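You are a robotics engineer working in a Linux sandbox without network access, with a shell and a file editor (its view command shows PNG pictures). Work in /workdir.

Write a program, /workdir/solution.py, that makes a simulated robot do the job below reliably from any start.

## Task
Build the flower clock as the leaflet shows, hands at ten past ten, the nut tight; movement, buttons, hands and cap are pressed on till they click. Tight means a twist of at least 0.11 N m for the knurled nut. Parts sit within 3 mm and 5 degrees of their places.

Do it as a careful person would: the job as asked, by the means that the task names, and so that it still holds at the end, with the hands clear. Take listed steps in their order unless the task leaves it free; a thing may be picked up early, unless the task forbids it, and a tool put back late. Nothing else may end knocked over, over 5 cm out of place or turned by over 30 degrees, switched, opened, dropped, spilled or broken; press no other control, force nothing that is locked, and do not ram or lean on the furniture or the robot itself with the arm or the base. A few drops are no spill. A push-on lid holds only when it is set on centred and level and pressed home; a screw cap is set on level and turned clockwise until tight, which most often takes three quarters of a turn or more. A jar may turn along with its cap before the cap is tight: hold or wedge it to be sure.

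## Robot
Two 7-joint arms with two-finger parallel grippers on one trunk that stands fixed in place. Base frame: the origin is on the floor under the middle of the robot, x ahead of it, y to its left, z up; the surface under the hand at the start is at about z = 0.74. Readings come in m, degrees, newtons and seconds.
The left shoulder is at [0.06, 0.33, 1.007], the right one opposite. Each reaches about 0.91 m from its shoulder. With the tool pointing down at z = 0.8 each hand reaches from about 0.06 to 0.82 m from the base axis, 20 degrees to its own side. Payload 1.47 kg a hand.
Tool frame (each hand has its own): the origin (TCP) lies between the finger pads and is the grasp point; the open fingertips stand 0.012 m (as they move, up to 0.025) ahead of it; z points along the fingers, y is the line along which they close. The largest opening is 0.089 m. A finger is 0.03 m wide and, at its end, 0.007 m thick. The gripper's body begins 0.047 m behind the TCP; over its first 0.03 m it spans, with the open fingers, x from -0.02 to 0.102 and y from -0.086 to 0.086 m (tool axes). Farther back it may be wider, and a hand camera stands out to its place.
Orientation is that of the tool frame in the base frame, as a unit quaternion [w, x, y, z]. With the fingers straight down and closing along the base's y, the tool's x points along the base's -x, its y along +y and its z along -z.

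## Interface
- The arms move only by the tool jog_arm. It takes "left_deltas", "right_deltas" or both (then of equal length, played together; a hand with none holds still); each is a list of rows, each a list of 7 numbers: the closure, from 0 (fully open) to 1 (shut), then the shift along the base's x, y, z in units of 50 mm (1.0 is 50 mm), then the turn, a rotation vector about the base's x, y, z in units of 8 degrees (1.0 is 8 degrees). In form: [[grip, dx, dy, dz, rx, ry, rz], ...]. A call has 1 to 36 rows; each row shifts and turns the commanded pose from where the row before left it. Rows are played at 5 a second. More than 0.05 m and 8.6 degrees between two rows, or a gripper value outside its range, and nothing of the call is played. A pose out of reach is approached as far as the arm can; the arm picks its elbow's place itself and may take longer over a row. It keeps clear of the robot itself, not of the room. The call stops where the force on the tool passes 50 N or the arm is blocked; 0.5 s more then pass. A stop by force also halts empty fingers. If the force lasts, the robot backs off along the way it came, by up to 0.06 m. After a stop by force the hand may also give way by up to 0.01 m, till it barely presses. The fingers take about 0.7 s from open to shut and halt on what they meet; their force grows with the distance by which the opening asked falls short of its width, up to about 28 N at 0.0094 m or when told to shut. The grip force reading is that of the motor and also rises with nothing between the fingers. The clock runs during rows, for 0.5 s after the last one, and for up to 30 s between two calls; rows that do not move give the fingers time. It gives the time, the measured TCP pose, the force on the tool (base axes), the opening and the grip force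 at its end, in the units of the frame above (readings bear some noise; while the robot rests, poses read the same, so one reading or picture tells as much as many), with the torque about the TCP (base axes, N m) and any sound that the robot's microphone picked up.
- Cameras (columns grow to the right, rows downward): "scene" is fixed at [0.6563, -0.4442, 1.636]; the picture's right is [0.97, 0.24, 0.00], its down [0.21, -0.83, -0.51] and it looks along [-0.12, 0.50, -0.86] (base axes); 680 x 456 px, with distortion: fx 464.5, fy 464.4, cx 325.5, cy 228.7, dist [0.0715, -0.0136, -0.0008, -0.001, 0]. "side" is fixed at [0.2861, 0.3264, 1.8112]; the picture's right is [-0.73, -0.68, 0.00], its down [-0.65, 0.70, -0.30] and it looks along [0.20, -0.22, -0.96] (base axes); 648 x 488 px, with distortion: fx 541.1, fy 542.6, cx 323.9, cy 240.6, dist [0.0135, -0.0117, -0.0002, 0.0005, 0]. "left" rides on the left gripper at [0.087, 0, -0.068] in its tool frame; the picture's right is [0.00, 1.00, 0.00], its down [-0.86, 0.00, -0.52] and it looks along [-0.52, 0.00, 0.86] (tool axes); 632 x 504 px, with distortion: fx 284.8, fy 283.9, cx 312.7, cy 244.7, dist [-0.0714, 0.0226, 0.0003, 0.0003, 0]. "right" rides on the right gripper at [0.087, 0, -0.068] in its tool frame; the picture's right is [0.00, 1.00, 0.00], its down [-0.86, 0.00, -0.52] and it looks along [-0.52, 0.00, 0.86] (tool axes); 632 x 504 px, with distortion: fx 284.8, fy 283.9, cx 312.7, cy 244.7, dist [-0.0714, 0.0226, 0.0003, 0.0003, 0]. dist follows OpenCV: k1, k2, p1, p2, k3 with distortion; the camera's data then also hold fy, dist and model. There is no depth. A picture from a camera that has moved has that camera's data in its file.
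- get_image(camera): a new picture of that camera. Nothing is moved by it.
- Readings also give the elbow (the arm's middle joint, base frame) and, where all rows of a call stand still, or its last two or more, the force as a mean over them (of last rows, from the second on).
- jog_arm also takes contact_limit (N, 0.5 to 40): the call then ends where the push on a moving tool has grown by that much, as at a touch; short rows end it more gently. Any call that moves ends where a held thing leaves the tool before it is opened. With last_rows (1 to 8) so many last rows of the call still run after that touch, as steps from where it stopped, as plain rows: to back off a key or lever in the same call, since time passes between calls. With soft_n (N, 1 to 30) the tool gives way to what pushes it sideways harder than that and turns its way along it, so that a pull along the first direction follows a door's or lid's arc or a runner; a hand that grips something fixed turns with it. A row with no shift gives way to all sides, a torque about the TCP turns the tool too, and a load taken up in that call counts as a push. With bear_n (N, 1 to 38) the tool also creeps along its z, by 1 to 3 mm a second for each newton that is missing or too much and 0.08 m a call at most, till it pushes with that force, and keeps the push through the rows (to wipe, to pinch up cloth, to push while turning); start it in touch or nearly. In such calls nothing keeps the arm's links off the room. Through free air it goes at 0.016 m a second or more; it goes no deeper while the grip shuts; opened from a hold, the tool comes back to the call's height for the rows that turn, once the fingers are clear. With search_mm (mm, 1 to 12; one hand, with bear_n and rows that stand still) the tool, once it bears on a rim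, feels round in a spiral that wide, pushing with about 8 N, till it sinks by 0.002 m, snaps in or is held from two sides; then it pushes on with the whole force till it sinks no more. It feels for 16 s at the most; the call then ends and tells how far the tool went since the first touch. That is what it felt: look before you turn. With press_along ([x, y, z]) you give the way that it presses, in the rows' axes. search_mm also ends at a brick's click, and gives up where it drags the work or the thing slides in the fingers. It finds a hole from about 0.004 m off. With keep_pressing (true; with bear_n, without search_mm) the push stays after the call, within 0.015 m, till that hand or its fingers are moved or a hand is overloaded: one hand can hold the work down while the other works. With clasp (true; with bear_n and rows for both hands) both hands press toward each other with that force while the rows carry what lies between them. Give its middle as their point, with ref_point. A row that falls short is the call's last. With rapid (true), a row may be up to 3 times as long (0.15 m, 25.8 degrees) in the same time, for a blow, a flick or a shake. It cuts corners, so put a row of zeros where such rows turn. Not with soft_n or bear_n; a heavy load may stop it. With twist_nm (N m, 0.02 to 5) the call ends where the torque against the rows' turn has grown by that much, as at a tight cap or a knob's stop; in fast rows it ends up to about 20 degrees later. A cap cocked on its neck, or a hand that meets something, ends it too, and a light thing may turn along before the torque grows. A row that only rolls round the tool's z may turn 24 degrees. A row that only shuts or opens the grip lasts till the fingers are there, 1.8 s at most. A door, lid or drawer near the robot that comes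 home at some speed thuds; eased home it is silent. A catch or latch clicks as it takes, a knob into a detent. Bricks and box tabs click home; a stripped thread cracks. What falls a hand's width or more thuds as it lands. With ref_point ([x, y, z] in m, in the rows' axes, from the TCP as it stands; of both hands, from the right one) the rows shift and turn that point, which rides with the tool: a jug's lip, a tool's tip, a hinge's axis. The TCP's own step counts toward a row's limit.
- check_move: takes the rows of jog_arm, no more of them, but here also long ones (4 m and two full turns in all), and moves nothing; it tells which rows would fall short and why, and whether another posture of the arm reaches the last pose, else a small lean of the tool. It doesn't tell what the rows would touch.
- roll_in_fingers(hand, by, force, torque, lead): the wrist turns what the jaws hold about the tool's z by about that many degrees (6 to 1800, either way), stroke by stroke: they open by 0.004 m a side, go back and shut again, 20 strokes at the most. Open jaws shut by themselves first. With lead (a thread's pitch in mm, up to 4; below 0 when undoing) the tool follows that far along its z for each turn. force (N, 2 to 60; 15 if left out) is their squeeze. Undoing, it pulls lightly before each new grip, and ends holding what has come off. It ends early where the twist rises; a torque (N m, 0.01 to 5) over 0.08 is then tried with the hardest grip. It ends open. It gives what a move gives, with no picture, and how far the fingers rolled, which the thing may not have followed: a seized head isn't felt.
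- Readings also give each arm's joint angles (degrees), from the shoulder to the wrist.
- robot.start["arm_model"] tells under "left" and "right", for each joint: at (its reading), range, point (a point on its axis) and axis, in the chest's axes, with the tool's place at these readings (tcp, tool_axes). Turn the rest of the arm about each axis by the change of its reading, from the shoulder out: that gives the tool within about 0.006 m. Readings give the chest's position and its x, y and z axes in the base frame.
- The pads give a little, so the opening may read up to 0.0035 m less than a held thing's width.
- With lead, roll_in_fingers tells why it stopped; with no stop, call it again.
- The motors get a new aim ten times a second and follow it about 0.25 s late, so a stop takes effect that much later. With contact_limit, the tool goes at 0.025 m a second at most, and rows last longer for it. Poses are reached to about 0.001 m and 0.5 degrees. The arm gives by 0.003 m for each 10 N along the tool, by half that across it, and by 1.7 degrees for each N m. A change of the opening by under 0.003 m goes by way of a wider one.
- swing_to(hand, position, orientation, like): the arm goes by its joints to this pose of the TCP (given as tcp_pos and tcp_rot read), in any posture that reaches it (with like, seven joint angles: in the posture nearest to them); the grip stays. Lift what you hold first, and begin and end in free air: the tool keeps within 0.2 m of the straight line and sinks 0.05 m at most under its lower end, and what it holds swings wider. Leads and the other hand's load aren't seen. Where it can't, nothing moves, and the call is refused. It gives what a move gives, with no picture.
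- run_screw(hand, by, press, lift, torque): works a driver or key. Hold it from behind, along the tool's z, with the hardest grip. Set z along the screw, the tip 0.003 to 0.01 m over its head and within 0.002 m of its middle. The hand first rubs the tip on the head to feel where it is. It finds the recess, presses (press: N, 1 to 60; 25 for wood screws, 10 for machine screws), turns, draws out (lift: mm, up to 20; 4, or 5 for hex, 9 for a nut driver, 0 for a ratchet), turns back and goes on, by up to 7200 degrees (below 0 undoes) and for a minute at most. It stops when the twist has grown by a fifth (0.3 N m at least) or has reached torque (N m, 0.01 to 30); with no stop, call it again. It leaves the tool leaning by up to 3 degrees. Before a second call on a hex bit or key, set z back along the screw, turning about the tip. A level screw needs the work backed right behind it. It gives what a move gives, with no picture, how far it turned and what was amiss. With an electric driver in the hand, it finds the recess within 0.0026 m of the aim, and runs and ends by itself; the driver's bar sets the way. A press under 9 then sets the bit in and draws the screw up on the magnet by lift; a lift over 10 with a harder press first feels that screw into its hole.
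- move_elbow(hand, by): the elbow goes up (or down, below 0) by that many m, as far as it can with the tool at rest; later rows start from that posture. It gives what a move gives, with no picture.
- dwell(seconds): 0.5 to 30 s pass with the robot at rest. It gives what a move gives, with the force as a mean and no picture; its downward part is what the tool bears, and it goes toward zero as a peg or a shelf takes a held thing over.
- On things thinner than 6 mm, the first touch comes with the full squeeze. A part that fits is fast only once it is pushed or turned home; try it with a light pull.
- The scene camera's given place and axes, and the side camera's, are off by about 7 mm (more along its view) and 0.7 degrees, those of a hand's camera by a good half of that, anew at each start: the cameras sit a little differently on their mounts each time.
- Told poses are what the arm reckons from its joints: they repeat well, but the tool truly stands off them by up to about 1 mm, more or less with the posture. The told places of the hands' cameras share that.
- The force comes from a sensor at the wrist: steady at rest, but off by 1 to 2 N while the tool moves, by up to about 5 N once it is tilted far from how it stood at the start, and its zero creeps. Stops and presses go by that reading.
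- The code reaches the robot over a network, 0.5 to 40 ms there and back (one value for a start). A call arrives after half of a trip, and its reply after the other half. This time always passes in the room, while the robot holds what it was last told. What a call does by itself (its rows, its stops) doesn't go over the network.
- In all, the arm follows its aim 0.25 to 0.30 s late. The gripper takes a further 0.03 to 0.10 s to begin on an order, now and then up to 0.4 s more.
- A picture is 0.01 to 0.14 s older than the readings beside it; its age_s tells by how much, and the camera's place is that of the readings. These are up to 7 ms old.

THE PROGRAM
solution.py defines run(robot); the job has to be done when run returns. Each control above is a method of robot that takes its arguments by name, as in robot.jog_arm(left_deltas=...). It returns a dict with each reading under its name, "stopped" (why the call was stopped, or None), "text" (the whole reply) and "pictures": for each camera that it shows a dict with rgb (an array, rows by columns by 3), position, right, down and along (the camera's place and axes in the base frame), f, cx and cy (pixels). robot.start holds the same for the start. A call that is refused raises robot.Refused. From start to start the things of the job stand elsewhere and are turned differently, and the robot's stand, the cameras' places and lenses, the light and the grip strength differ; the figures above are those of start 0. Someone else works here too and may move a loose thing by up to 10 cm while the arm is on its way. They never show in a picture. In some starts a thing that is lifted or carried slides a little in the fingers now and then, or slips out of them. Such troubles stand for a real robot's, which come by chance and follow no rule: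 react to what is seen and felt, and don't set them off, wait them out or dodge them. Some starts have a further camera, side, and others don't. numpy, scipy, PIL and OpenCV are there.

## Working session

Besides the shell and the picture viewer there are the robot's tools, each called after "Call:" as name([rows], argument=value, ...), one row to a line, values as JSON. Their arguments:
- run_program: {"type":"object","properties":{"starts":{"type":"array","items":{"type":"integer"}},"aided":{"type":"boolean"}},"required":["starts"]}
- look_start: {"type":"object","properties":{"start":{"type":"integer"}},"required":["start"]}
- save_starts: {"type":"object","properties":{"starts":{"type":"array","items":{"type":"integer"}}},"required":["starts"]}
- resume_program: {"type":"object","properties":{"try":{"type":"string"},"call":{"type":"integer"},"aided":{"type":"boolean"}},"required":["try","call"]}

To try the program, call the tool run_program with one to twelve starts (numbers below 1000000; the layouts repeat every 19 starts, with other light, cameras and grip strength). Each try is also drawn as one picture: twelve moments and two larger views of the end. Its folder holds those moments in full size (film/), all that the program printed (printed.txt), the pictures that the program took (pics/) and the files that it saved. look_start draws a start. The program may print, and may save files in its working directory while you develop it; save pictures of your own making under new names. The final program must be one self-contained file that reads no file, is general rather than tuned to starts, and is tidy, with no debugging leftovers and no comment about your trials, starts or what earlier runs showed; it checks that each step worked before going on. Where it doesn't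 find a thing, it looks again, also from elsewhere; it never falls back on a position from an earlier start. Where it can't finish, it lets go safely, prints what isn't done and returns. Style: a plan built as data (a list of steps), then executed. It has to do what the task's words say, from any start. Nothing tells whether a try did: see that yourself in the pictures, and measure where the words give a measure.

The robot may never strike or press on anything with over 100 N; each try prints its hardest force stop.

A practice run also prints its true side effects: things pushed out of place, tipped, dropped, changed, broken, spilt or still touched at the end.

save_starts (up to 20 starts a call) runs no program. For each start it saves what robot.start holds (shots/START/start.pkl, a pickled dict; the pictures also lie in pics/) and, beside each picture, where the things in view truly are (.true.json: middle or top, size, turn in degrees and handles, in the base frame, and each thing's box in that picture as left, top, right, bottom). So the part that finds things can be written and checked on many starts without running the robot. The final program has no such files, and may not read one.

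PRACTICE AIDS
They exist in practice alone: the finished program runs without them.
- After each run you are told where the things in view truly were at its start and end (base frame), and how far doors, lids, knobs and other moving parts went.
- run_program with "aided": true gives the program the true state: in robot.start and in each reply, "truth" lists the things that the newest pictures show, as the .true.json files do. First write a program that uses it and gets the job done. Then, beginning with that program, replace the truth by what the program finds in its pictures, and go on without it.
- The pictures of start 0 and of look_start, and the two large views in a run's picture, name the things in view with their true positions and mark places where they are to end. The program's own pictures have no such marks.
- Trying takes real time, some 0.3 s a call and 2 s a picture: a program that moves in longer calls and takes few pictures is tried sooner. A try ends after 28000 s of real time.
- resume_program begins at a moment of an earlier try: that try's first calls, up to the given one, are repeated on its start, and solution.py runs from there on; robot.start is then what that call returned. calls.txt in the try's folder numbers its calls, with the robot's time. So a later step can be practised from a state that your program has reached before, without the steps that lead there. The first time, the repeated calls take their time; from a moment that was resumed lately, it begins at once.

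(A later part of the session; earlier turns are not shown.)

```bash
cd /workdir; cat src/h_*.py
```

```text
# ---------------------------------------------------------------- doing the steps

SURVEY = [(0.42, 0.38), (0.68, 0.36), (0.40, -0.30), (0.66, -0.28), (0.64, 0.0), (0.40, 0.05)]
SEARCH_ROLLS = (-120, 60, -30)  # each search for a missing part looks from another side
WIGGLES = np.array([1.2, 1.6, 2.2, 3.0]) * MM
TIGHT, WRIST_RANGE = 0.17, 150


def cheapest(options, trouble):
    """The option whose cost, its first entry, is least."""
    best = min(options, key=lambda option: option[0], default=[np.inf])
    if best[0] == np.inf:
        raise Trouble(trouble)
    return best


class Builder:
    """Carries out steps, one arm at a time, while the other waits at the side."""

    def __init__(self, robot, plan):
        self.left, self.right = Arm(robot, "left"), Arm(robot, "right")
        self.arm = self.left
        self.scene = Scene()
        self.loose = [step.kind for step in plan]
        self.base, self.fitted, self.clock_home = CASE, [], None
        self.bad_grasps = []
        self.mishaps = (Trouble, robot.Refused, ValueError, cv2.error)     # the last two: a picture that fits nothing
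        self.searches = 0       # that have failed in the present step
        self.set_downs = 0      # in the present step
        self.offered = False    # whether the present step's part may have been left on its seat
        self.top = None         # which way its top points, where that was felt and cannot be seen

    # ------------------------------------------------------------ getting about

    def use(self, arm):
        if arm is not self.arm:
            self.park()
            self.arm = arm

    def park(self, roll=0.0):
        """Takes the arm to its waiting place at the side."""
        arm = self.arm
        home = arm.upright_at(arm.home, roll)
        if not self.swing(home):
            arm.travel([arm.pose], [home])
            arm.swing(home)

    def swing(self, goal):
        """Rises, and swings to high over a goal; tells whether there was a way."""
        arm = self.arm
        start, end = (self.drawn_back(tool.shifted(UP * max(SWINGING_HEIGHT - tool.p[2], 0)))
                      for tool in (arm.pose, goal))
        if arm.pose.p[2] < SWINGING_HEIGHT - 5 * MM or flat(start.p - arm.pose.p) > 5 * MM:
            arm.travel([self.lifted(arm.pose)], [arm.within_reach(start)])
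        return arm.swing(arm.within_reach(end))

    def lifted(self, tool):
        """A pose, raised if need be till the fingers and their load clear all that stands on the board."""
        points = np.vstack([tool(finger_points(30 * MM, 0)), *self.load_solids(tool)])
        mat = self.scene.mat_height if self.scene.board else NOMINAL_MAT_HEIGHT
        return self.arm.within_reach(tool.shifted(UP * max(mat + TRAVEL_HEIGHT - points[:, 2].min(), 0)))

    def drawn_back(self, tool):
        """A pose, drawn back if need be to where the tool can turn without brushing the leaflet."""
        board = self.scene.board
        return tool.shifted(-board.R[:, 0] * max(board.inverse()(tool.p)[0] - 0.08, 0)) if board else tool

    def go(self, goal):
        """Brings the tool over a goal, at the travelling height or above; a posture gone askew is set right first."""
        arm, end = self.arm, self.lifted(goal)
        for again in (False, True):
            start = self.lifted(arm.pose)
            near = flat(end.p - start.p) < 60 * MM and np.linalg.norm(turn_of(end.R @ start.R.T)) < 20
            if again or arm.askew and not (near or arm.load):
                self.swing(end)
                start, near = arm.pose, False
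            way_out, way_in = ([], []) if near else ([self.drawn_back(start)], [self.drawn_back(end)])
            if arm.travel([start, *way_out], [*way_in, end]):
                return
        raise Trouble("the arm fell short")

    def look_from(self, arm, tool):
        self.use(arm)
        arm.opening = arm.opening if arm.load else OPEN
        self.go(tool)
        return arm.look()

    # ------------------------------------------------------------ finding things

    def survey(self):
        """Looks over the table, finds where the cameras truly sit, and enters all that is seen."""
        scene, seen = self.scene, []
        for self.arm in (self.right, self.left):
            self.park(-145)
        for roll in (-145, -60, 60):
            for x, y in SURVEY:
                arm = self.left if y > 0.2 else self.right
                seen.append((arm, self.look_from(arm, arm.upright_at((x, y, 1.0), roll))))
            if scene.locate_board([view for _, view in seen]):
                break
        else:
            raise Trouble("the work board was not found")
        for _, view in seen:
            scene.note(scene.detect(view, [DIAL, CASE]))
        mat_height = np.mean([self.calibrate(self.right, self.find(CASE)),
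                              self.calibrate(self.left, self.find(DIAL)) - DIAL_STAND.p[2]])
        views = [HandView(view.picture, view.width, arm.correction) for arm, view in seen]
        scene.locate_board(views, mat_height, 0.1 * MM)
        scene.clock = self.find(CASE)
        scene.forget(scene.clock)
        self.clock_home = scene.clock.pose.p
        for view in views:
            scene.note(scene.detect(view, [MOVEMENT]))
        for view in views:
            scene.note(scene.detect(view, self.small_kinds()))

    def calibrate(self, arm, thing):
        """Finds a camera's correction from a close picture of a large level thing; returns the thing's height."""
        kind = thing.kind
        for roll in (-135, -90, -45):
            view = self.look_from(arm, arm.upright_at(thing.pose.p + UP * (kind.height + 95 * MM), roll))
            pose = roughly(view, kind.shape, [thing.pose.shifted(UP * dz * MM) for dz in (-6, -2, 2, 6)], 25)[0]
            fit = Fit([view], kind.shape, pose, [5 * MM] * 3 + [1, 1, 2], reaches=(8, 6, 4, 3, 2, 1.5))
            if fit.support > 0.7:
                in_camera = view.camera.inverse() * fit.pose
                arm.correction = camera_correction(view, fit.pose)
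                if arm.correction:
                    thing.pose, thing.scale = (view.told * arm.correction * in_camera).levelled(), np.inf
                    return thing.pose.p[2]
            else:
                self.scene.forget(thing)
                thing = self.find(kind, self.lookouts(thing.pose.p))
        raise Trouble(f"the {arm.hand} camera could not be calibrated")

    def small_kinds(self):
        return [kind for kind in dict.fromkeys(self.loose) if kind.small]

    def lookouts(self, near):
        """Arms and poses that between them show the whole work area, those nearest to a point first."""
        board = self.scene.board
        places = [board((x, y, 0.2)) for y in (-0.45, -0.3, -0.15, 0, 0.15, 0.3, 0.42) for x in (-0.16, 0.03, 0.15)]
        for place in sorted(places, key=lambda place: flat(place - near)):
            arm = self.arm if self.arm.load else self.left if place[1] > 0.08 else self.right
            tool = arm.upright_at(place, SEARCH_ROLLS[self.searches % len(SEARCH_ROLLS)])
            if board.inverse()(place)[0] > 0.1:
                tool = Pose(place - 20 * MM * board.R[:, 0], pointing_down(180, 25))
            if arm.strain(tool) < np.inf:
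                yield arm, tool

    def failures(self, thing):
        return sum(flat(bad.tool(bad.load.pose.p) - thing.pose.p) < 20 * MM for bad in self.bad_grasps
                   if bad.load.kind is thing.kind)

    def find(self, kind, lookouts=None):
        """The likeliest loose thing of a kind. The lookouts are gone through till a likely one is known;
        if none are given, it is searched for only when none at all is known."""
        scene = self.scene
        if lookouts is None:
            lookouts = iter(()) if scene.known(kind) else self.lookouts(self.arm.pose.p)
        while all(thing.doubtful or self.failures(thing) > 2 for thing in scene.known(kind)):
            lookout = next(lookouts, None)
            if lookout is None:
                break
            view = self.look_from(*lookout)
            kinds = self.small_kinds() if kind.small else [kind]
            scene.note(scene.detect(view, kinds, fallen=BUTTONS + [kind]))
        if not scene.known(kind):
            self.searches += 1
            raise Trouble(f"no {kind.name} was found")
        return max(scene.known(kind), key=lambda thing: thing.score - 0.15 * self.failures(thing))

    def inspect(self, thing, planner, goal):
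        """A thing as it lies now, seen from over the tool's goal, or None; if tipped, it is seen from two places."""
        viewpoints = list(planner.viewpoints(self.arm, thing, goal))
        view = self.look_from(self.arm, cheapest(viewpoints, f"the {thing.kind.name} cannot be seen")[1])
        thing = self.scene.review(view, self.small_kinds(), thing)
        others = [(cost, tool) for cost, tool in viewpoints
                  if cost < np.inf and flat(tool(CAMERA_MOUNT.p) - view.camera.p) > 40 * MM]
        if thing and 15 < thing.pose.tilt < 165 and others:
            kind, second = thing.kind, self.look_from(self.arm, cheapest(others, "")[1])
            guesses = [thing] + self.scene.detect(second, [kind], thing.middle, 0.0, [kind])
            guesses = [guess.facing(view) if kind.round else guess for guess in guesses]
            fits = [fit_freely([second, view], kind, guess.pose, [], (6, 4, 3, 2, 1.5)) for guess in guesses]
            thing.pose = best_of(fits).pose
        if thing and thing.kind.round and thing.upright:
            thing.pose = thing.pose.levelled()
        if thing and self.top is not None and thing.pose.R[:, 2] @ self.top < 0:
            thing.pose = thing.turned_over().pose
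        return thing

    def load_solids(self, tool):
        load = self.arm.load
        return [tool(load.pose(solid)) for solid in load.kind.body] if load else []

    def note_small_things(self, view):
        view.hidden |= view.mask(self.load_solids(view.tool), 25)
        kinds = self.small_kinds()
        self.scene.note(self.scene.detect(view, kinds, fallen=kinds) if kinds else [])

    def see_clock(self, view, behind=()):
        """Renews the clock's pose from a picture; tells whether it is about where it was."""
        clock, behind = self.scene.clock, [*behind, *self.load_solids(view.tool)]
        guess = roughly(view, clock.kind.shape, [clock.pose.levelled()], 14, behind)[0]
        fit = Fit([view], clock.kind.shape, guess, [3 * MM, 3 * MM, 1.5 * MM, 0.15, 0.15, 4], behind=behind,
                  reaches=(8, 5, 3, 2, 1.5))
        if fit.support > 0.55 and fit.count > 60:
            clock.pose = fit.pose
        return clock.pose is fit.pose

    def find_clock(self):
        """Looks for the clock from above, unless the loose dial covers it; returns the last picture."""
        scene, clock = self.scene, self.scene.clock
        for arm, tool in self.lookouts(clock.pose.p):
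            view = self.look_from(arm, tool)
            view.hidden |= view.mask(self.load_solids(view.tool), 3)
            for thing in scene.detect(view, [self.base]):
                before, clock.pose = clock.pose, thing.pose
                if self.see_clock(view):
                    return view
                clock.pose = before
            dials = scene.detect(view, [DIAL], fallen=[DIAL]) if DIAL in self.loose else []
            if any(flat(dial.pose.p - clock.pose.p) < DIAL.radius + CASE.radius for dial in dials):
                return view
        raise Trouble("the clock was not found")

    def see_load(self, view):
        """Renews the held part's pose; tells whether it sits as it was taken or has slid down between the fingers."""
        load, bare, axes = self.arm.load, view.unmasked(), view.tool.R
        kind, taken = load.kind, view.tool * load.as_taken
        tilt_doubt, yaw_doubt = (0.3, 0.01) if kind.round else (1.5, 1.5)
        guess = roughly(bare, kind.shape, kind.swivelled(taken), 3)[0]
        fit = Fit([bare], kind.shape, guess, [2 * MM, 1 * MM, 0.4 * MM, 0.3, tilt_doubt, yaw_doubt], axes)
        guesses = [pose.nudged(np.r_[0, 0, 0, axes[:, 1] * tilt])
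                   for tilt in (0, -8, 8, -16, 16) for pose in kind.swivelled(taken)]
        guess = roughly(bare, kind.shape, guesses, 24, normal=np.cross(axes[:, 1], UP))[0]
        slid = Fit([bare], kind.shape, guess, [0.6 * MM, 1 * MM, 2 * MM, 0.3, 4, yaw_doubt], axes)
        points = np.vstack(kind.body)
        moved = np.linalg.norm(view.project(slid.pose(points)) - view.project(taken(points)), axis=1).mean()
        if moved > 4 and slid.support > max(fit.support + 0.05, 0.5):
            fit = slid
        if fit.support > 0.4:
            load.pose = view.tool.inverse() * fit.pose
        change = load.as_taken.inverse() * load.pose
        return change.tilt < 12 if load.grip.gentle else np.linalg.norm(change.p) < 3 * MM and change.tilt < 6

    # ------------------------------------------------------------ taking and leaving things

    def plan_grasp(self, thing, seat):
        def surcharge(grasp):
            like = [bad for bad in self.bad_grasps if bad.arm is grasp.arm and flat(bad.tool.p - grasp.tool.p) < 25 * MM
                    and np.linalg.norm(turn_of(bad.tool.R @ grasp.tool.R.T)) < 25]
            detours = self.set_downs * (grasp.load.grip is not thing.kind.grip)
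            return 3 * (grasp.arm is not self.arm) + 6 * len(like) + 25 * detours
        for tight in (False, True):
            planner = Planner(self.scene, thing, tight)
            grasp = planner.best_grasp((self.left, self.right), thing, seat, surcharge)
            if grasp:
                break
        return planner, grasp

    def take(self, step):
        """Ends with the step's part in a hand that can fit it; an awkward one is first brought to a free spot."""
        lookouts = None
        for _ in range(12):
            thing = self.find(step.kind, lookouts)
            lookouts = lookouts or self.lookouts(thing.pose.p)
            planner, grasp = self.plan_grasp(thing, step.seat)
            if grasp is None:
                self.free(thing, step)
                continue
            self.use(grasp.arm)
            if grasp.load.grip is DIAL.grip:
                self.look_ahead(step, grasp)
            self.bad_grasps.append(grasp)
            thing = self.inspect(thing, planner, grasp.tool)
            if thing is None:
                continue
            self.bad_grasps.pop()
            grasp = self.plan_grasp(thing, step.seat)[1]
            if grasp and grasp.arm is self.arm:
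                self.grasp(thing, grasp)
                if grasp.load.grip is step.kind.grip:
                    return
                self.set_down()
        self.searches += 1
        raise Trouble(f"the {step.kind.name} could not be taken")

    def free(self, thing, step):
        """Deals with a thing that cannot be gripped. If it lies under the dial's rim, the clock is pushed a little
        away from it; if on the dial, it is drawn aside; otherwise it is left out of account till it is seen again."""
< truncated lines 293-367 >
...p.width + 7 * MM)

    def set_down(self):
        """Leaves the held part at a spot that is seen to be free."""
        arm, load, self.offered = self.arm, self.arm.load, False
        self.set_downs += 1
        for _ in range(3):
            options = Planner(self.scene).set_downs(arm, load)
            options = [(cost + abs(arm.spin_to(tool)) / 50, tool) for cost, tool in options]
            tool = cheapest(options, "no place is free")[1]
            self.go(tool)
            self.note_small_things(arm.look())
            if all(flat(thing.middle - tool(load.pose.p)) > 40 * MM for thing in self.scene.things):
                break
        arm.move(tool.shifted(UP * 20 * MM))
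        arm.feel(-UP * 26 * MM, step=3 * MM)
        thing = Thing(load.kind, arm.pose * load.pose, score=2.0)
        thing.pose = thing.pose.levelled() if thing.pose.tilt < 45 else thing.pose
        self.top = None if self.top is None else thing.pose.R[:, 2]
        self.release()
        self.scene.things.append(thing)

    def topple(self, kind):
        """Turns a clock hand over: it is stood on its tip, tilted past the upright and let go."""
        arm, thing = self.arm, self.find(kind)
        planner, trouble = Planner(self.scene, thing), f"the {kind.name} cannot be turned over"
        thing = self.inspect(thing, planner, arm.pose)
        self.grasp(thing, cheapest(planner.grasps(arm, thing, kind.toppling) if thing else [], trouble)[1])
        tool = cheapest(planner.topplings(arm, arm.load), trouble)[1]
        self.go(tool)
        arm.move(tool.shifted(UP * 12 * MM))
        arm.feel(-UP * 18 * MM)
        arm.shift(kind.mark_size * (0.5 * heading(tool_yaw(tool)) - 0.14 * UP), step=3 * MM)
        arm.open_to(kind.grip.width + 20 * MM)

    # ------------------------------------------------------------ fitting them

    def gap(self, target):
        """How high the held part is over its place on the clock."""
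        return (self.arm.pose * self.arm.load.pose).p[2] - (self.scene.clock.pose * target).p[2]

    def line_up(self, target, within):
        """Moves the held part, at its height, till the camera shows it nearly over its place; returns the shift
        that is still to be made."""
        arm, kind = self.arm, self.arm.load.kind
        for last in (False, False, True):
            view = arm.look()
            if not self.see_load(view):
                raise Trouble(f"the {kind.name} has slid in the fingers")
            if kind is not DIAL and not self.see_clock(view):
                raise Trouble("the clock is not where it was")
            place, held = self.scene.clock.pose * target, arm.pose * arm.load.pose
            shift, rotation = (place.p - held.p) * (1, 1, 0), turn_of(place.R @ held.R.T)
            rotation *= np.linalg.norm(rotation) > (2 if kind.round else 1.3 if kind.small else 0.8)
            if last or flat(shift) < within and not rotation.any():
                return shift
            arm.move(held.nudged(np.r_[shift, rotation]) * arm.load.pose.inverse())

    def fitting(self, step, arm, load):
        """The pose in which an arm best puts its load on, and the load's place on the clock then."""
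        def effort(tool):
            return abs(arm.roll_at(tool) * arm.side - 120) / 15 if step.kind is NUT else abs(arm.spin_to(tool)) / 50
        options = Planner(self.scene).fittings(arm, load, step.seat)
        return cheapest(((cost + effort(tool), tool, target) for cost, tool, target in options),
                        f"the place of the {step.name} cannot be reached")[1:]

    def bring(self, step):
        """Brings the held part to just over the start of its close fit; returns its place on the clock."""
        arm = self.arm
        tool, target = self.fitting(step, arm, arm.load)
        self.offered = True
        self.go(tool)
        aside = self.line_up(target, 6 * MM)
        if arm.feel(-UP * (self.gap(target) - step.entry - 2.5 * MM), step=5 * MM, aside=aside):
            arm.shift(UP * 3 * MM)
        return target

    def lower(self, step, target):
        """Lowers the held part till it rests on its seat, feeling round for the way if it rests too high."""
        arm = self.arm

        def settles(aside=None):
            tips = arm.pose(finger_points(arm.width, 0))[:, 2].min()
            rest = step.rest + max((arm.pose * arm.load.pose).p[2] - tips, 0)
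            if not arm.clicked and not arm.feel(-UP * (self.gap(target) + 5 * MM), step.touch, aside=aside):
                raise Trouble(f"nothing was felt under the {step.name}")
            return arm.clicked or self.gap(target) < rest + max(2 * MM, (step.entry - rest) / 2)

        for radius in WIGGLES:
            aside = self.line_up(target, 1.2 * MM)
            if arm.load.grip.gentle:
                arm.shift(aside + UP * (step.entry + 2.5 * MM - self.gap(target)))
                arm.weave(radius, 3.5, petals=12, sink=0.4 * MM)
            elif settles(aside):
                return
            else:
                arm.wiggle(radius, min(step.touch, 3))
            if settles():
                return
            if arm.caught():
                break
        raise Trouble(f"the {step.name} would not go on")

    def lay(self, step, target):
        """Nothing is to be done: the part rests on its seat."""

    def press(self, step, target):
        """Presses the part home till it clicks, or till a pull shows it to be fast. Where it does neither,
        the fingertips may be standing on the clock, and they take a higher grip. A clock hand that stays
        loose even so is upside down."""
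        arm = self.arm
        for attempt, rub in enumerate(WIGGLES[:3]):
            if attempt:
                arm.grip_higher(1.2 * MM)
            for share in (0.5, 1.0, 1.5):
                if share > 1 and not arm.clicked:
                    arm.wiggle(rub, 3)
                if not arm.clicked:
                    arm.feel(arm.downward * (2 * GIVE * share * step.force + 2 * MM), share * step.force)
            if arm.clicked or arm.caught():
                return
        if step.kind.toppling:
            self.set_down()
            self.topple(step.kind)
        raise Trouble(f"the {step.name} did not click")

    def screw(self, step, target):
        """Runs the nut down stroke by stroke, leaning on it so that the case cannot turn along, and tightens it."""
        arm = self.arm
        for count in range(16):
            arm.shift(arm.downward * GIVE * step.force)
            if count < 2 and self.gap(target) < 2 * MM:
                self.try_thread(step)
            stroke = arm.rows(rotation=-UP * (WRIST_RANGE + arm.side * arm.roll), turn_step=20)
            tight = arm.play(stroke, twist_nm=0.06) and self.tighten(step)
            arm.ease()
            if tight:
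                return
            self.regrip(target)
        raise Trouble("the nut did not come tight")

    def try_thread(self, step):
        """A nut that has slid down the shaft and is loose there is upside down: it is set aside to be turned over."""
        if not self.arm.caught():
            self.set_down()
            self.top = -UP
            raise Trouble("the nut is upside down")
        self.arm.shift(self.arm.downward * GIVE * step.force)

    def tighten(self, step):
        """Turns in small steps till the twist is enough; gives up if the wrist's range ends or the twist fades."""
        arm, twists = self.arm, []
        while arm.side * arm.roll > -WRIST_RANGE - 10 and len(twists) < 24:
            slipping = len(twists) > 3 and 0.07 < twists[-1] < twists[-4] + 0.02
            wanted = 2.5 * step.force if slipping else 1.5 * step.force
            arm.shift(arm.downward * GIVE * max(wanted - (arm.push - arm.free_push), 0))
            arm.play(arm.rows(rotation=-UP * 5, turn_step=3) + arm.rows() * 4)
            twists.append(arm.twist - arm.free_twist)
            if twists[-1] > TIGHT and np.mean(twists[-2:]) > 0.8 * TIGHT:
                return True
            if len(twists) > 4 and max(twists[-4:]) < 0.05:
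                break
        return False

    def regrip(self, target):
        """Lets the nut go, winds the wrist back, and grips the nut again on its axis."""
        arm, grip = self.arm, self.arm.load.grip
        arm.open_to(grip.width + 10 * MM)
        arm.play(arm.rows(rotation=UP * (WRIST_RANGE - arm.side * arm.roll), turn_step=23) + arm.rows() * 2)
        nut = self.scene.clock.pose * target
        if not self.see_clock(arm.look(), [nut(solid * (1, 1, 1.6)) for solid in NUT.body]):
            raise Trouble("the clock is not where it was")
        nut = self.scene.clock.pose * target
        tool = Pose(nut.p + UP * (grip.clearance + tip_reach(grip.width)), pointing_down(tool_yaw(arm.pose)))
        arm.move(tool)
        arm.close_on(Load(NUT, grip, tool.inverse() * nut))

    # ------------------------------------------------------------ checking

    def seen_at(self, view, step, height):
        """The step's part as a picture shows it at about a height over its seat."""
        clock, kind = self.scene.clock, step.kind
        place = (clock.pose * step.seat).shifted(UP * height)
        behind = [solid for solid in clock.body if solid[:, 2].max() > place.p[2] + kind.height + 1 * MM]
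        spread = [0.5 * MM, 0.5 * MM, 2 * MM, 0.01, 0.01, 0.01 if kind.round else 4]
        reaches = (4, 3, 2, 1.5) if kind.small else (8, 5, 3, 2, 1.5)
        place = roughly(view, kind.shape, kind.swivelled(place), 2, behind)[0] if kind.swivel else place
        return judge(view, kind, Fit([view], kind.shape, place, spread, behind=behind, reaches=reaches), behind)

    def on_seat(self, step, heights=(0,)):
        """The step's part, if it is seen on its seat or at one of the heights over it."""
        arm, clock = self.arm, self.scene.clock
        for turned in (0, 70, 70):
            place = clock.pose * step.seat
            spin = -turned * arm.side * np.sign(arm.roll)
            self.go(Pose(place.p if turned else arm.pose.p, turn(UP * spin) @ arm.pose.R))
            view = arm.look()
            if step.kind is DIAL or self.see_clock(view, [place(solid) for solid in step.kind.body]):
                seen = best_of(self.seen_at(view, step, height) for height in heights)
                enough = 0.6 if step.kind in (NUT, BRASS_WASHER) else 0.75 * FOUND
                slack = 8 * MM if step.kind is DIAL else 2.5 * MM      # the case may have shifted unseen under the dial
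                if seen.score > enough and flat(seen.pose.p - (clock.pose * step.seat).p) < slack:
                    return seen
        return None

    def confirm(self, step, seen):
        """Whether the step's part, as seen, is in its place; if so, it is taken for a part of the clock."""
        if seen is None:
            return False
        miss, loose = (self.scene.clock.pose * step.seat).inverse() * seen.pose, step.fasten is Builder.lay
        if loose and abs(miss.p[2]) > 3.5 * MM or abs(miss.yaw) > (3 if loose else 5):
            return False
        self.add_to_clock(step.kind, seen.pose if step.kind is DIAL else seen.pose * Pose(-miss.p))
        return True

    def add_to_clock(self, kind, pose):
        clock = self.scene.clock
        if kind is DIAL:
            below = pose.inverse() * Pose((*pose.p[:2], clock.pose.p[2]), clock.pose.R)
            self.fitted = [(CASE, below)] + [(part, below * seat) for part, seat in self.fitted]
            self.base, clock.pose = DIAL, pose
        else:
            self.fitted.append((kind, clock.pose.inverse() * pose))
        clock.kind = assembly(self.base, self.fitted)
        self.loose.remove(kind)
        self.scene.things = [thing for thing in self.scene.things if thing.kind in self.loose]

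    def let_go(self):
        """Leaves what the hand holds at a free spot, or where it is if it is fast there, and raises the hand."""
        arm = self.arm
        if arm.load and not arm.caught():
            self.set_down()
        arm.open_to(min(arm.width + 8 * MM, OPEN))
        self.go(arm.pose)

    def take_in_place(self, step, thing):
        """Grips the step's part where it was left, on or over its seat."""
        planner = Planner(self.scene)
        options = planner.grasps(self.arm, thing, step.kind.grip)
        grasp = cheapest(options, f"the {step.name} cannot be reached")[1]
        self.grasp(thing, grasp)

    def over_seat(self, step):
        """An arm and a pose from which it sees the step's seat."""
        place = self.scene.clock.pose * step.seat
        options = [(arm.strain(tool) + 3 * (arm is not self.arm), arm, tool)
                   for arm in (self.left, self.right) for lean in (0, 24)
                   for tool in [Pose(place.p, pointing_down(azimuth(place.p - arm.shoulder) + 180, lean))]]
        return cheapest(options, f"the place of the {step.name} cannot be reached")[1:]

    def carry_out(self, step):
        """Does one step, in several attempts if need be; tells whether it is done."""
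        fast, self.offered, self.top, self.searches, self.set_downs = False, False, None, 0, 0
        for attempt in range(8):
            if self.searches == len(SEARCH_ROLLS):
                break
            try:
                seen = None
                if attempt:
                    self.let_go()
                    overview = self.find_clock()
                    if self.offered:
                        self.look_from(*self.over_seat(step))
                        seen = self.on_seat(step, np.arange(0, 21, 4) * MM)
                    if fast and self.confirm(step, seen):
                        return True
                    if not seen:
                        self.note_small_things(overview)
                fast, target = step.fasten is Builder.lay, step.seat
                if seen:
                    self.take_in_place(step, seen)
                else:
                    self.take(step)
                    target = self.bring(step)
                self.lower(step, target)
                step.fasten(self, step, target)
                fast = True
                self.release()
                if self.confirm(step, self.on_seat(step)):
                    return True
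                print(f"{step.name}: it is not seen in its place")
            except self.mishaps as trouble:
                print(f"{step.name}: {trouble}")
        return False

    def withdraw(self):
        """Empties the hand, in the last resort onto what lies under it, and takes it clear of the work."""
        for last in (False, False, True):
            try:
                if last and self.arm.load:
                    self.arm.feel(-UP * 0.18, step=5 * MM)
                    self.release()
                self.let_go()
                return self.park()
            except self.mishaps as trouble:
                print(trouble)
```

```bash
cd /workdir; sed -n 288,372p src/h_builder.py; cat src/i_plan.py
```

```text
        raise Trouble(f"the {step.kind.name} could not be taken")

    def free(self, thing, step):
        """Deals with a thing that cannot be gripped. If it lies under the dial's rim, the clock is pushed a little
        away from it; if on the dial, it is drawn aside; otherwise it is left out of account till it is seen again."""
        scene, clock = self.scene, self.scene.clock
        away = unit((clock.pose.p - thing.pose.p) * (1, 1, 0))
        need = DIAL.radius + 24 * MM - flat(clock.pose.p - thing.pose.p)
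        under_rim = self.base is DIAL and need > 5 * MM and thing.pose.p[2] < clock.pose.p[2] - 10 * MM
        on_dial_face = self.base is DIAL and need > 30 * MM and not under_rim
        if under_rim and not thing.doubtful and flat(clock.pose.p + away * need - self.clock_home) < 42 * MM:
            self.push((clock.pose.p - away * DIAL.radius) - UP * 12 * MM, away * need)
            self.find_clock()
        elif on_dial_face and not thing.doubtful:
            self.drag(thing, step)
        else:
            scene.forget(thing)

    def drag(self, thing, step):
        """Draws a thing aside under the shut fingertips, unless a close look shows that it can be gripped."""
        planner = Planner(self.scene, thing, tight=True)
        options = [(cost + 3 * (arm is not self.arm), arm, tool)
                   for arm in (self.left, self.right) for cost, tool, _ in planner.drags(arm, thing)]
        _, arm, tool = cheapest(options, f"the {step.kind.name} cannot be reached")
        self.use(arm)
        thing = self.inspect(thing, planner, tool)
        if thing and not self.plan_grasp(thing, step.seat)[1]:
            _, tool, way = cheapest(planner.drags(arm, thing), f"the {step.kind.name} cannot be reached")
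            arm.opening = 0.0
            self.go(tool)
            arm.move(tool.shifted(UP * 12 * MM))
            if arm.feel(-UP * 17 * MM, 3):
                arm.shift(arm.downward * GIVE * 4)
                arm.feel(way, 10)
                thing.pose, thing.scale = thing.pose.shifted(way), 0.0

    def push(self, point, by):
        """Pushes with the back of a finger, whose tip is at a point."""
        start, yaw = point - unit(by) * 12 * MM + UP * tip_reach(0), azimuth(by)
        tools = [Pose(start, pointing_down(yaw + side)) for side in (90, -90)]
        options = [(arm.strain(tool) + arm.strain(tool.shifted(by)) + 3 * (arm is not self.arm), arm, tool)
                   for arm in (self.left, self.right) for tool in tools]
        _, arm, tool = cheapest(options, "the place to push from cannot be reached")
        self.use(arm)
        arm.opening = 0.0
        self.go(tool)
        if arm.feel(tool.p - arm.pose.p, step=4 * MM):
            raise Trouble("the fingers met something")
        arm.feel(by + unit(by) * 5 * MM, 8, step=3 * MM)
        arm.shift(-unit(by) * 4 * MM)

    def look_ahead(self, step, grasp):
        """Renews the clock's pose for a part so large that it will hide the clock."""
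        if not self.see_clock(self.look_from(grasp.arm, self.fitting(step, grasp.arm, grasp.load)[0])):
            raise Trouble("the clock is not where it was")

    def grasp(self, thing, grasp):
        arm, load, grip = self.arm, grasp.load, grasp.load.grip
        self.bad_grasps.append(grasp)
        arm.opening = min(grip.width + 2 * grasp.play, OPEN)
        self.go(grasp.tool)
        arm.move(grasp.tool.shifted(UP * 14 * MM))
        lift = min(grip.clearance, 0.8 * MM) + tip_reach(grip.width) - tip_reach(arm.opening)
        by_touch = grasp.on_ground and grip.clearance < 1.5 * MM
        if arm.feel(grasp.tool.p - arm.pose.p - UP * (lift + 2.5 * MM) * by_touch):
            if arm.pose.p[2] + lift - grasp.tool.p[2] > (5 if thing.kind.height > 5 * MM else 3) * MM:
                raise Trouble(f"the fingers met something over the {thing.kind.name}")
            arm.shift(UP * lift)
        elif by_touch:
            arm.move(grasp.tool)
        missed = grasp.tool.p - arm.pose.p
        missed[2] *= not by_touch or abs(missed[2]) > 1.5 * MM
        arm.close_on(Load(load.kind, grip, load.pose.shifted(grasp.tool.R.T @ missed * (1, 0, 1))))
        arm.sounds.clear()
        self.bad_grasps.pop()
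        self.scene.forget(thing)

    def release(self):
        arm = self.arm
        arm.open_to(arm.load.grip.width + 7 * MM)

    def set_down(self):
        """Leaves the held part at a spot that is seen to be free."""
        arm, load, self.offered = self.arm, self.arm.load, False
        self.set_downs += 1


# ---------------------------------------------------------------- the plan

@dataclass
class Step:
    """One part to be fitted. Seats are given on the case until the dial is on, and on the dial after that."""
    name: str
    kind: Kind
    seat: Pose
    entry: float                # the height over the seat at which the part starts onto its close fit
    fasten: object              # the builder's method that makes it fast
    force: float = 0.0
    touch: float = 2.0          # the force at which lowering it ends
    rest: float = 0.0           # the height over the seat at which it then stands


def make_plan():
    """The steps of the leaflet, in its order."""
    def on_shaft(height, hour=0.0):
        return Pose.level(UP * height * MM, -30 * hour)

    buttons = [Step(f"{BUTTONS[hour % 4].name} at {hour or 12}", BUTTONS[hour % 4], Pose(on_dial(hour, PEG_CIRCLE)),
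                    3.7 * MM, Builder.press, force=10, touch=4) for hour in range(12)]
    return [
        Step("movement", MOVEMENT, on_shaft(9), 4.4 * MM, Builder.press, force=20, touch=3),
        Step("rubber washer", RUBBER_WASHER, on_shaft(23.1), 15.2 * MM, Builder.lay),
        Step("dial", DIAL, on_shaft(32), 19.8 * MM, Builder.lay, touch=2.5),
        Step("brass washer", BRASS_WASHER, on_shaft(0), 6.3 * MM, Builder.lay),
        Step("nut", NUT, on_shaft(1.8), 4.5 * MM, Builder.screw, force=8, rest=4.5 * MM),
        *buttons,
        Step("hour hand", HOUR_HAND, on_shaft(11, 10 + 10 / 60), 5 * MM, Builder.press, force=10, touch=3),
        Step("minute hand", MINUTE_HAND, on_shaft(16, 10 / 5), 5.5 * MM, Builder.press, force=10, touch=3),
        Step("cap", CAP, on_shaft(22), 5 * MM, Builder.press, force=10, touch=7),
    ]


def run(robot):
    plan = make_plan()
    builder = Builder(robot, plan)
    try:
        builder.survey()
        while plan and builder.carry_out(plan[0]):
            plan.pop(0)
    except builder.mishaps as trouble:
        print(trouble)
    builder.withdraw()
    undone = [step.name for step in plan] + ["a part that came off"] * (builder.left.popped or builder.right.popped)
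    print("Not done: " + ", ".join(undone) if undone else "The clock is built.")
```

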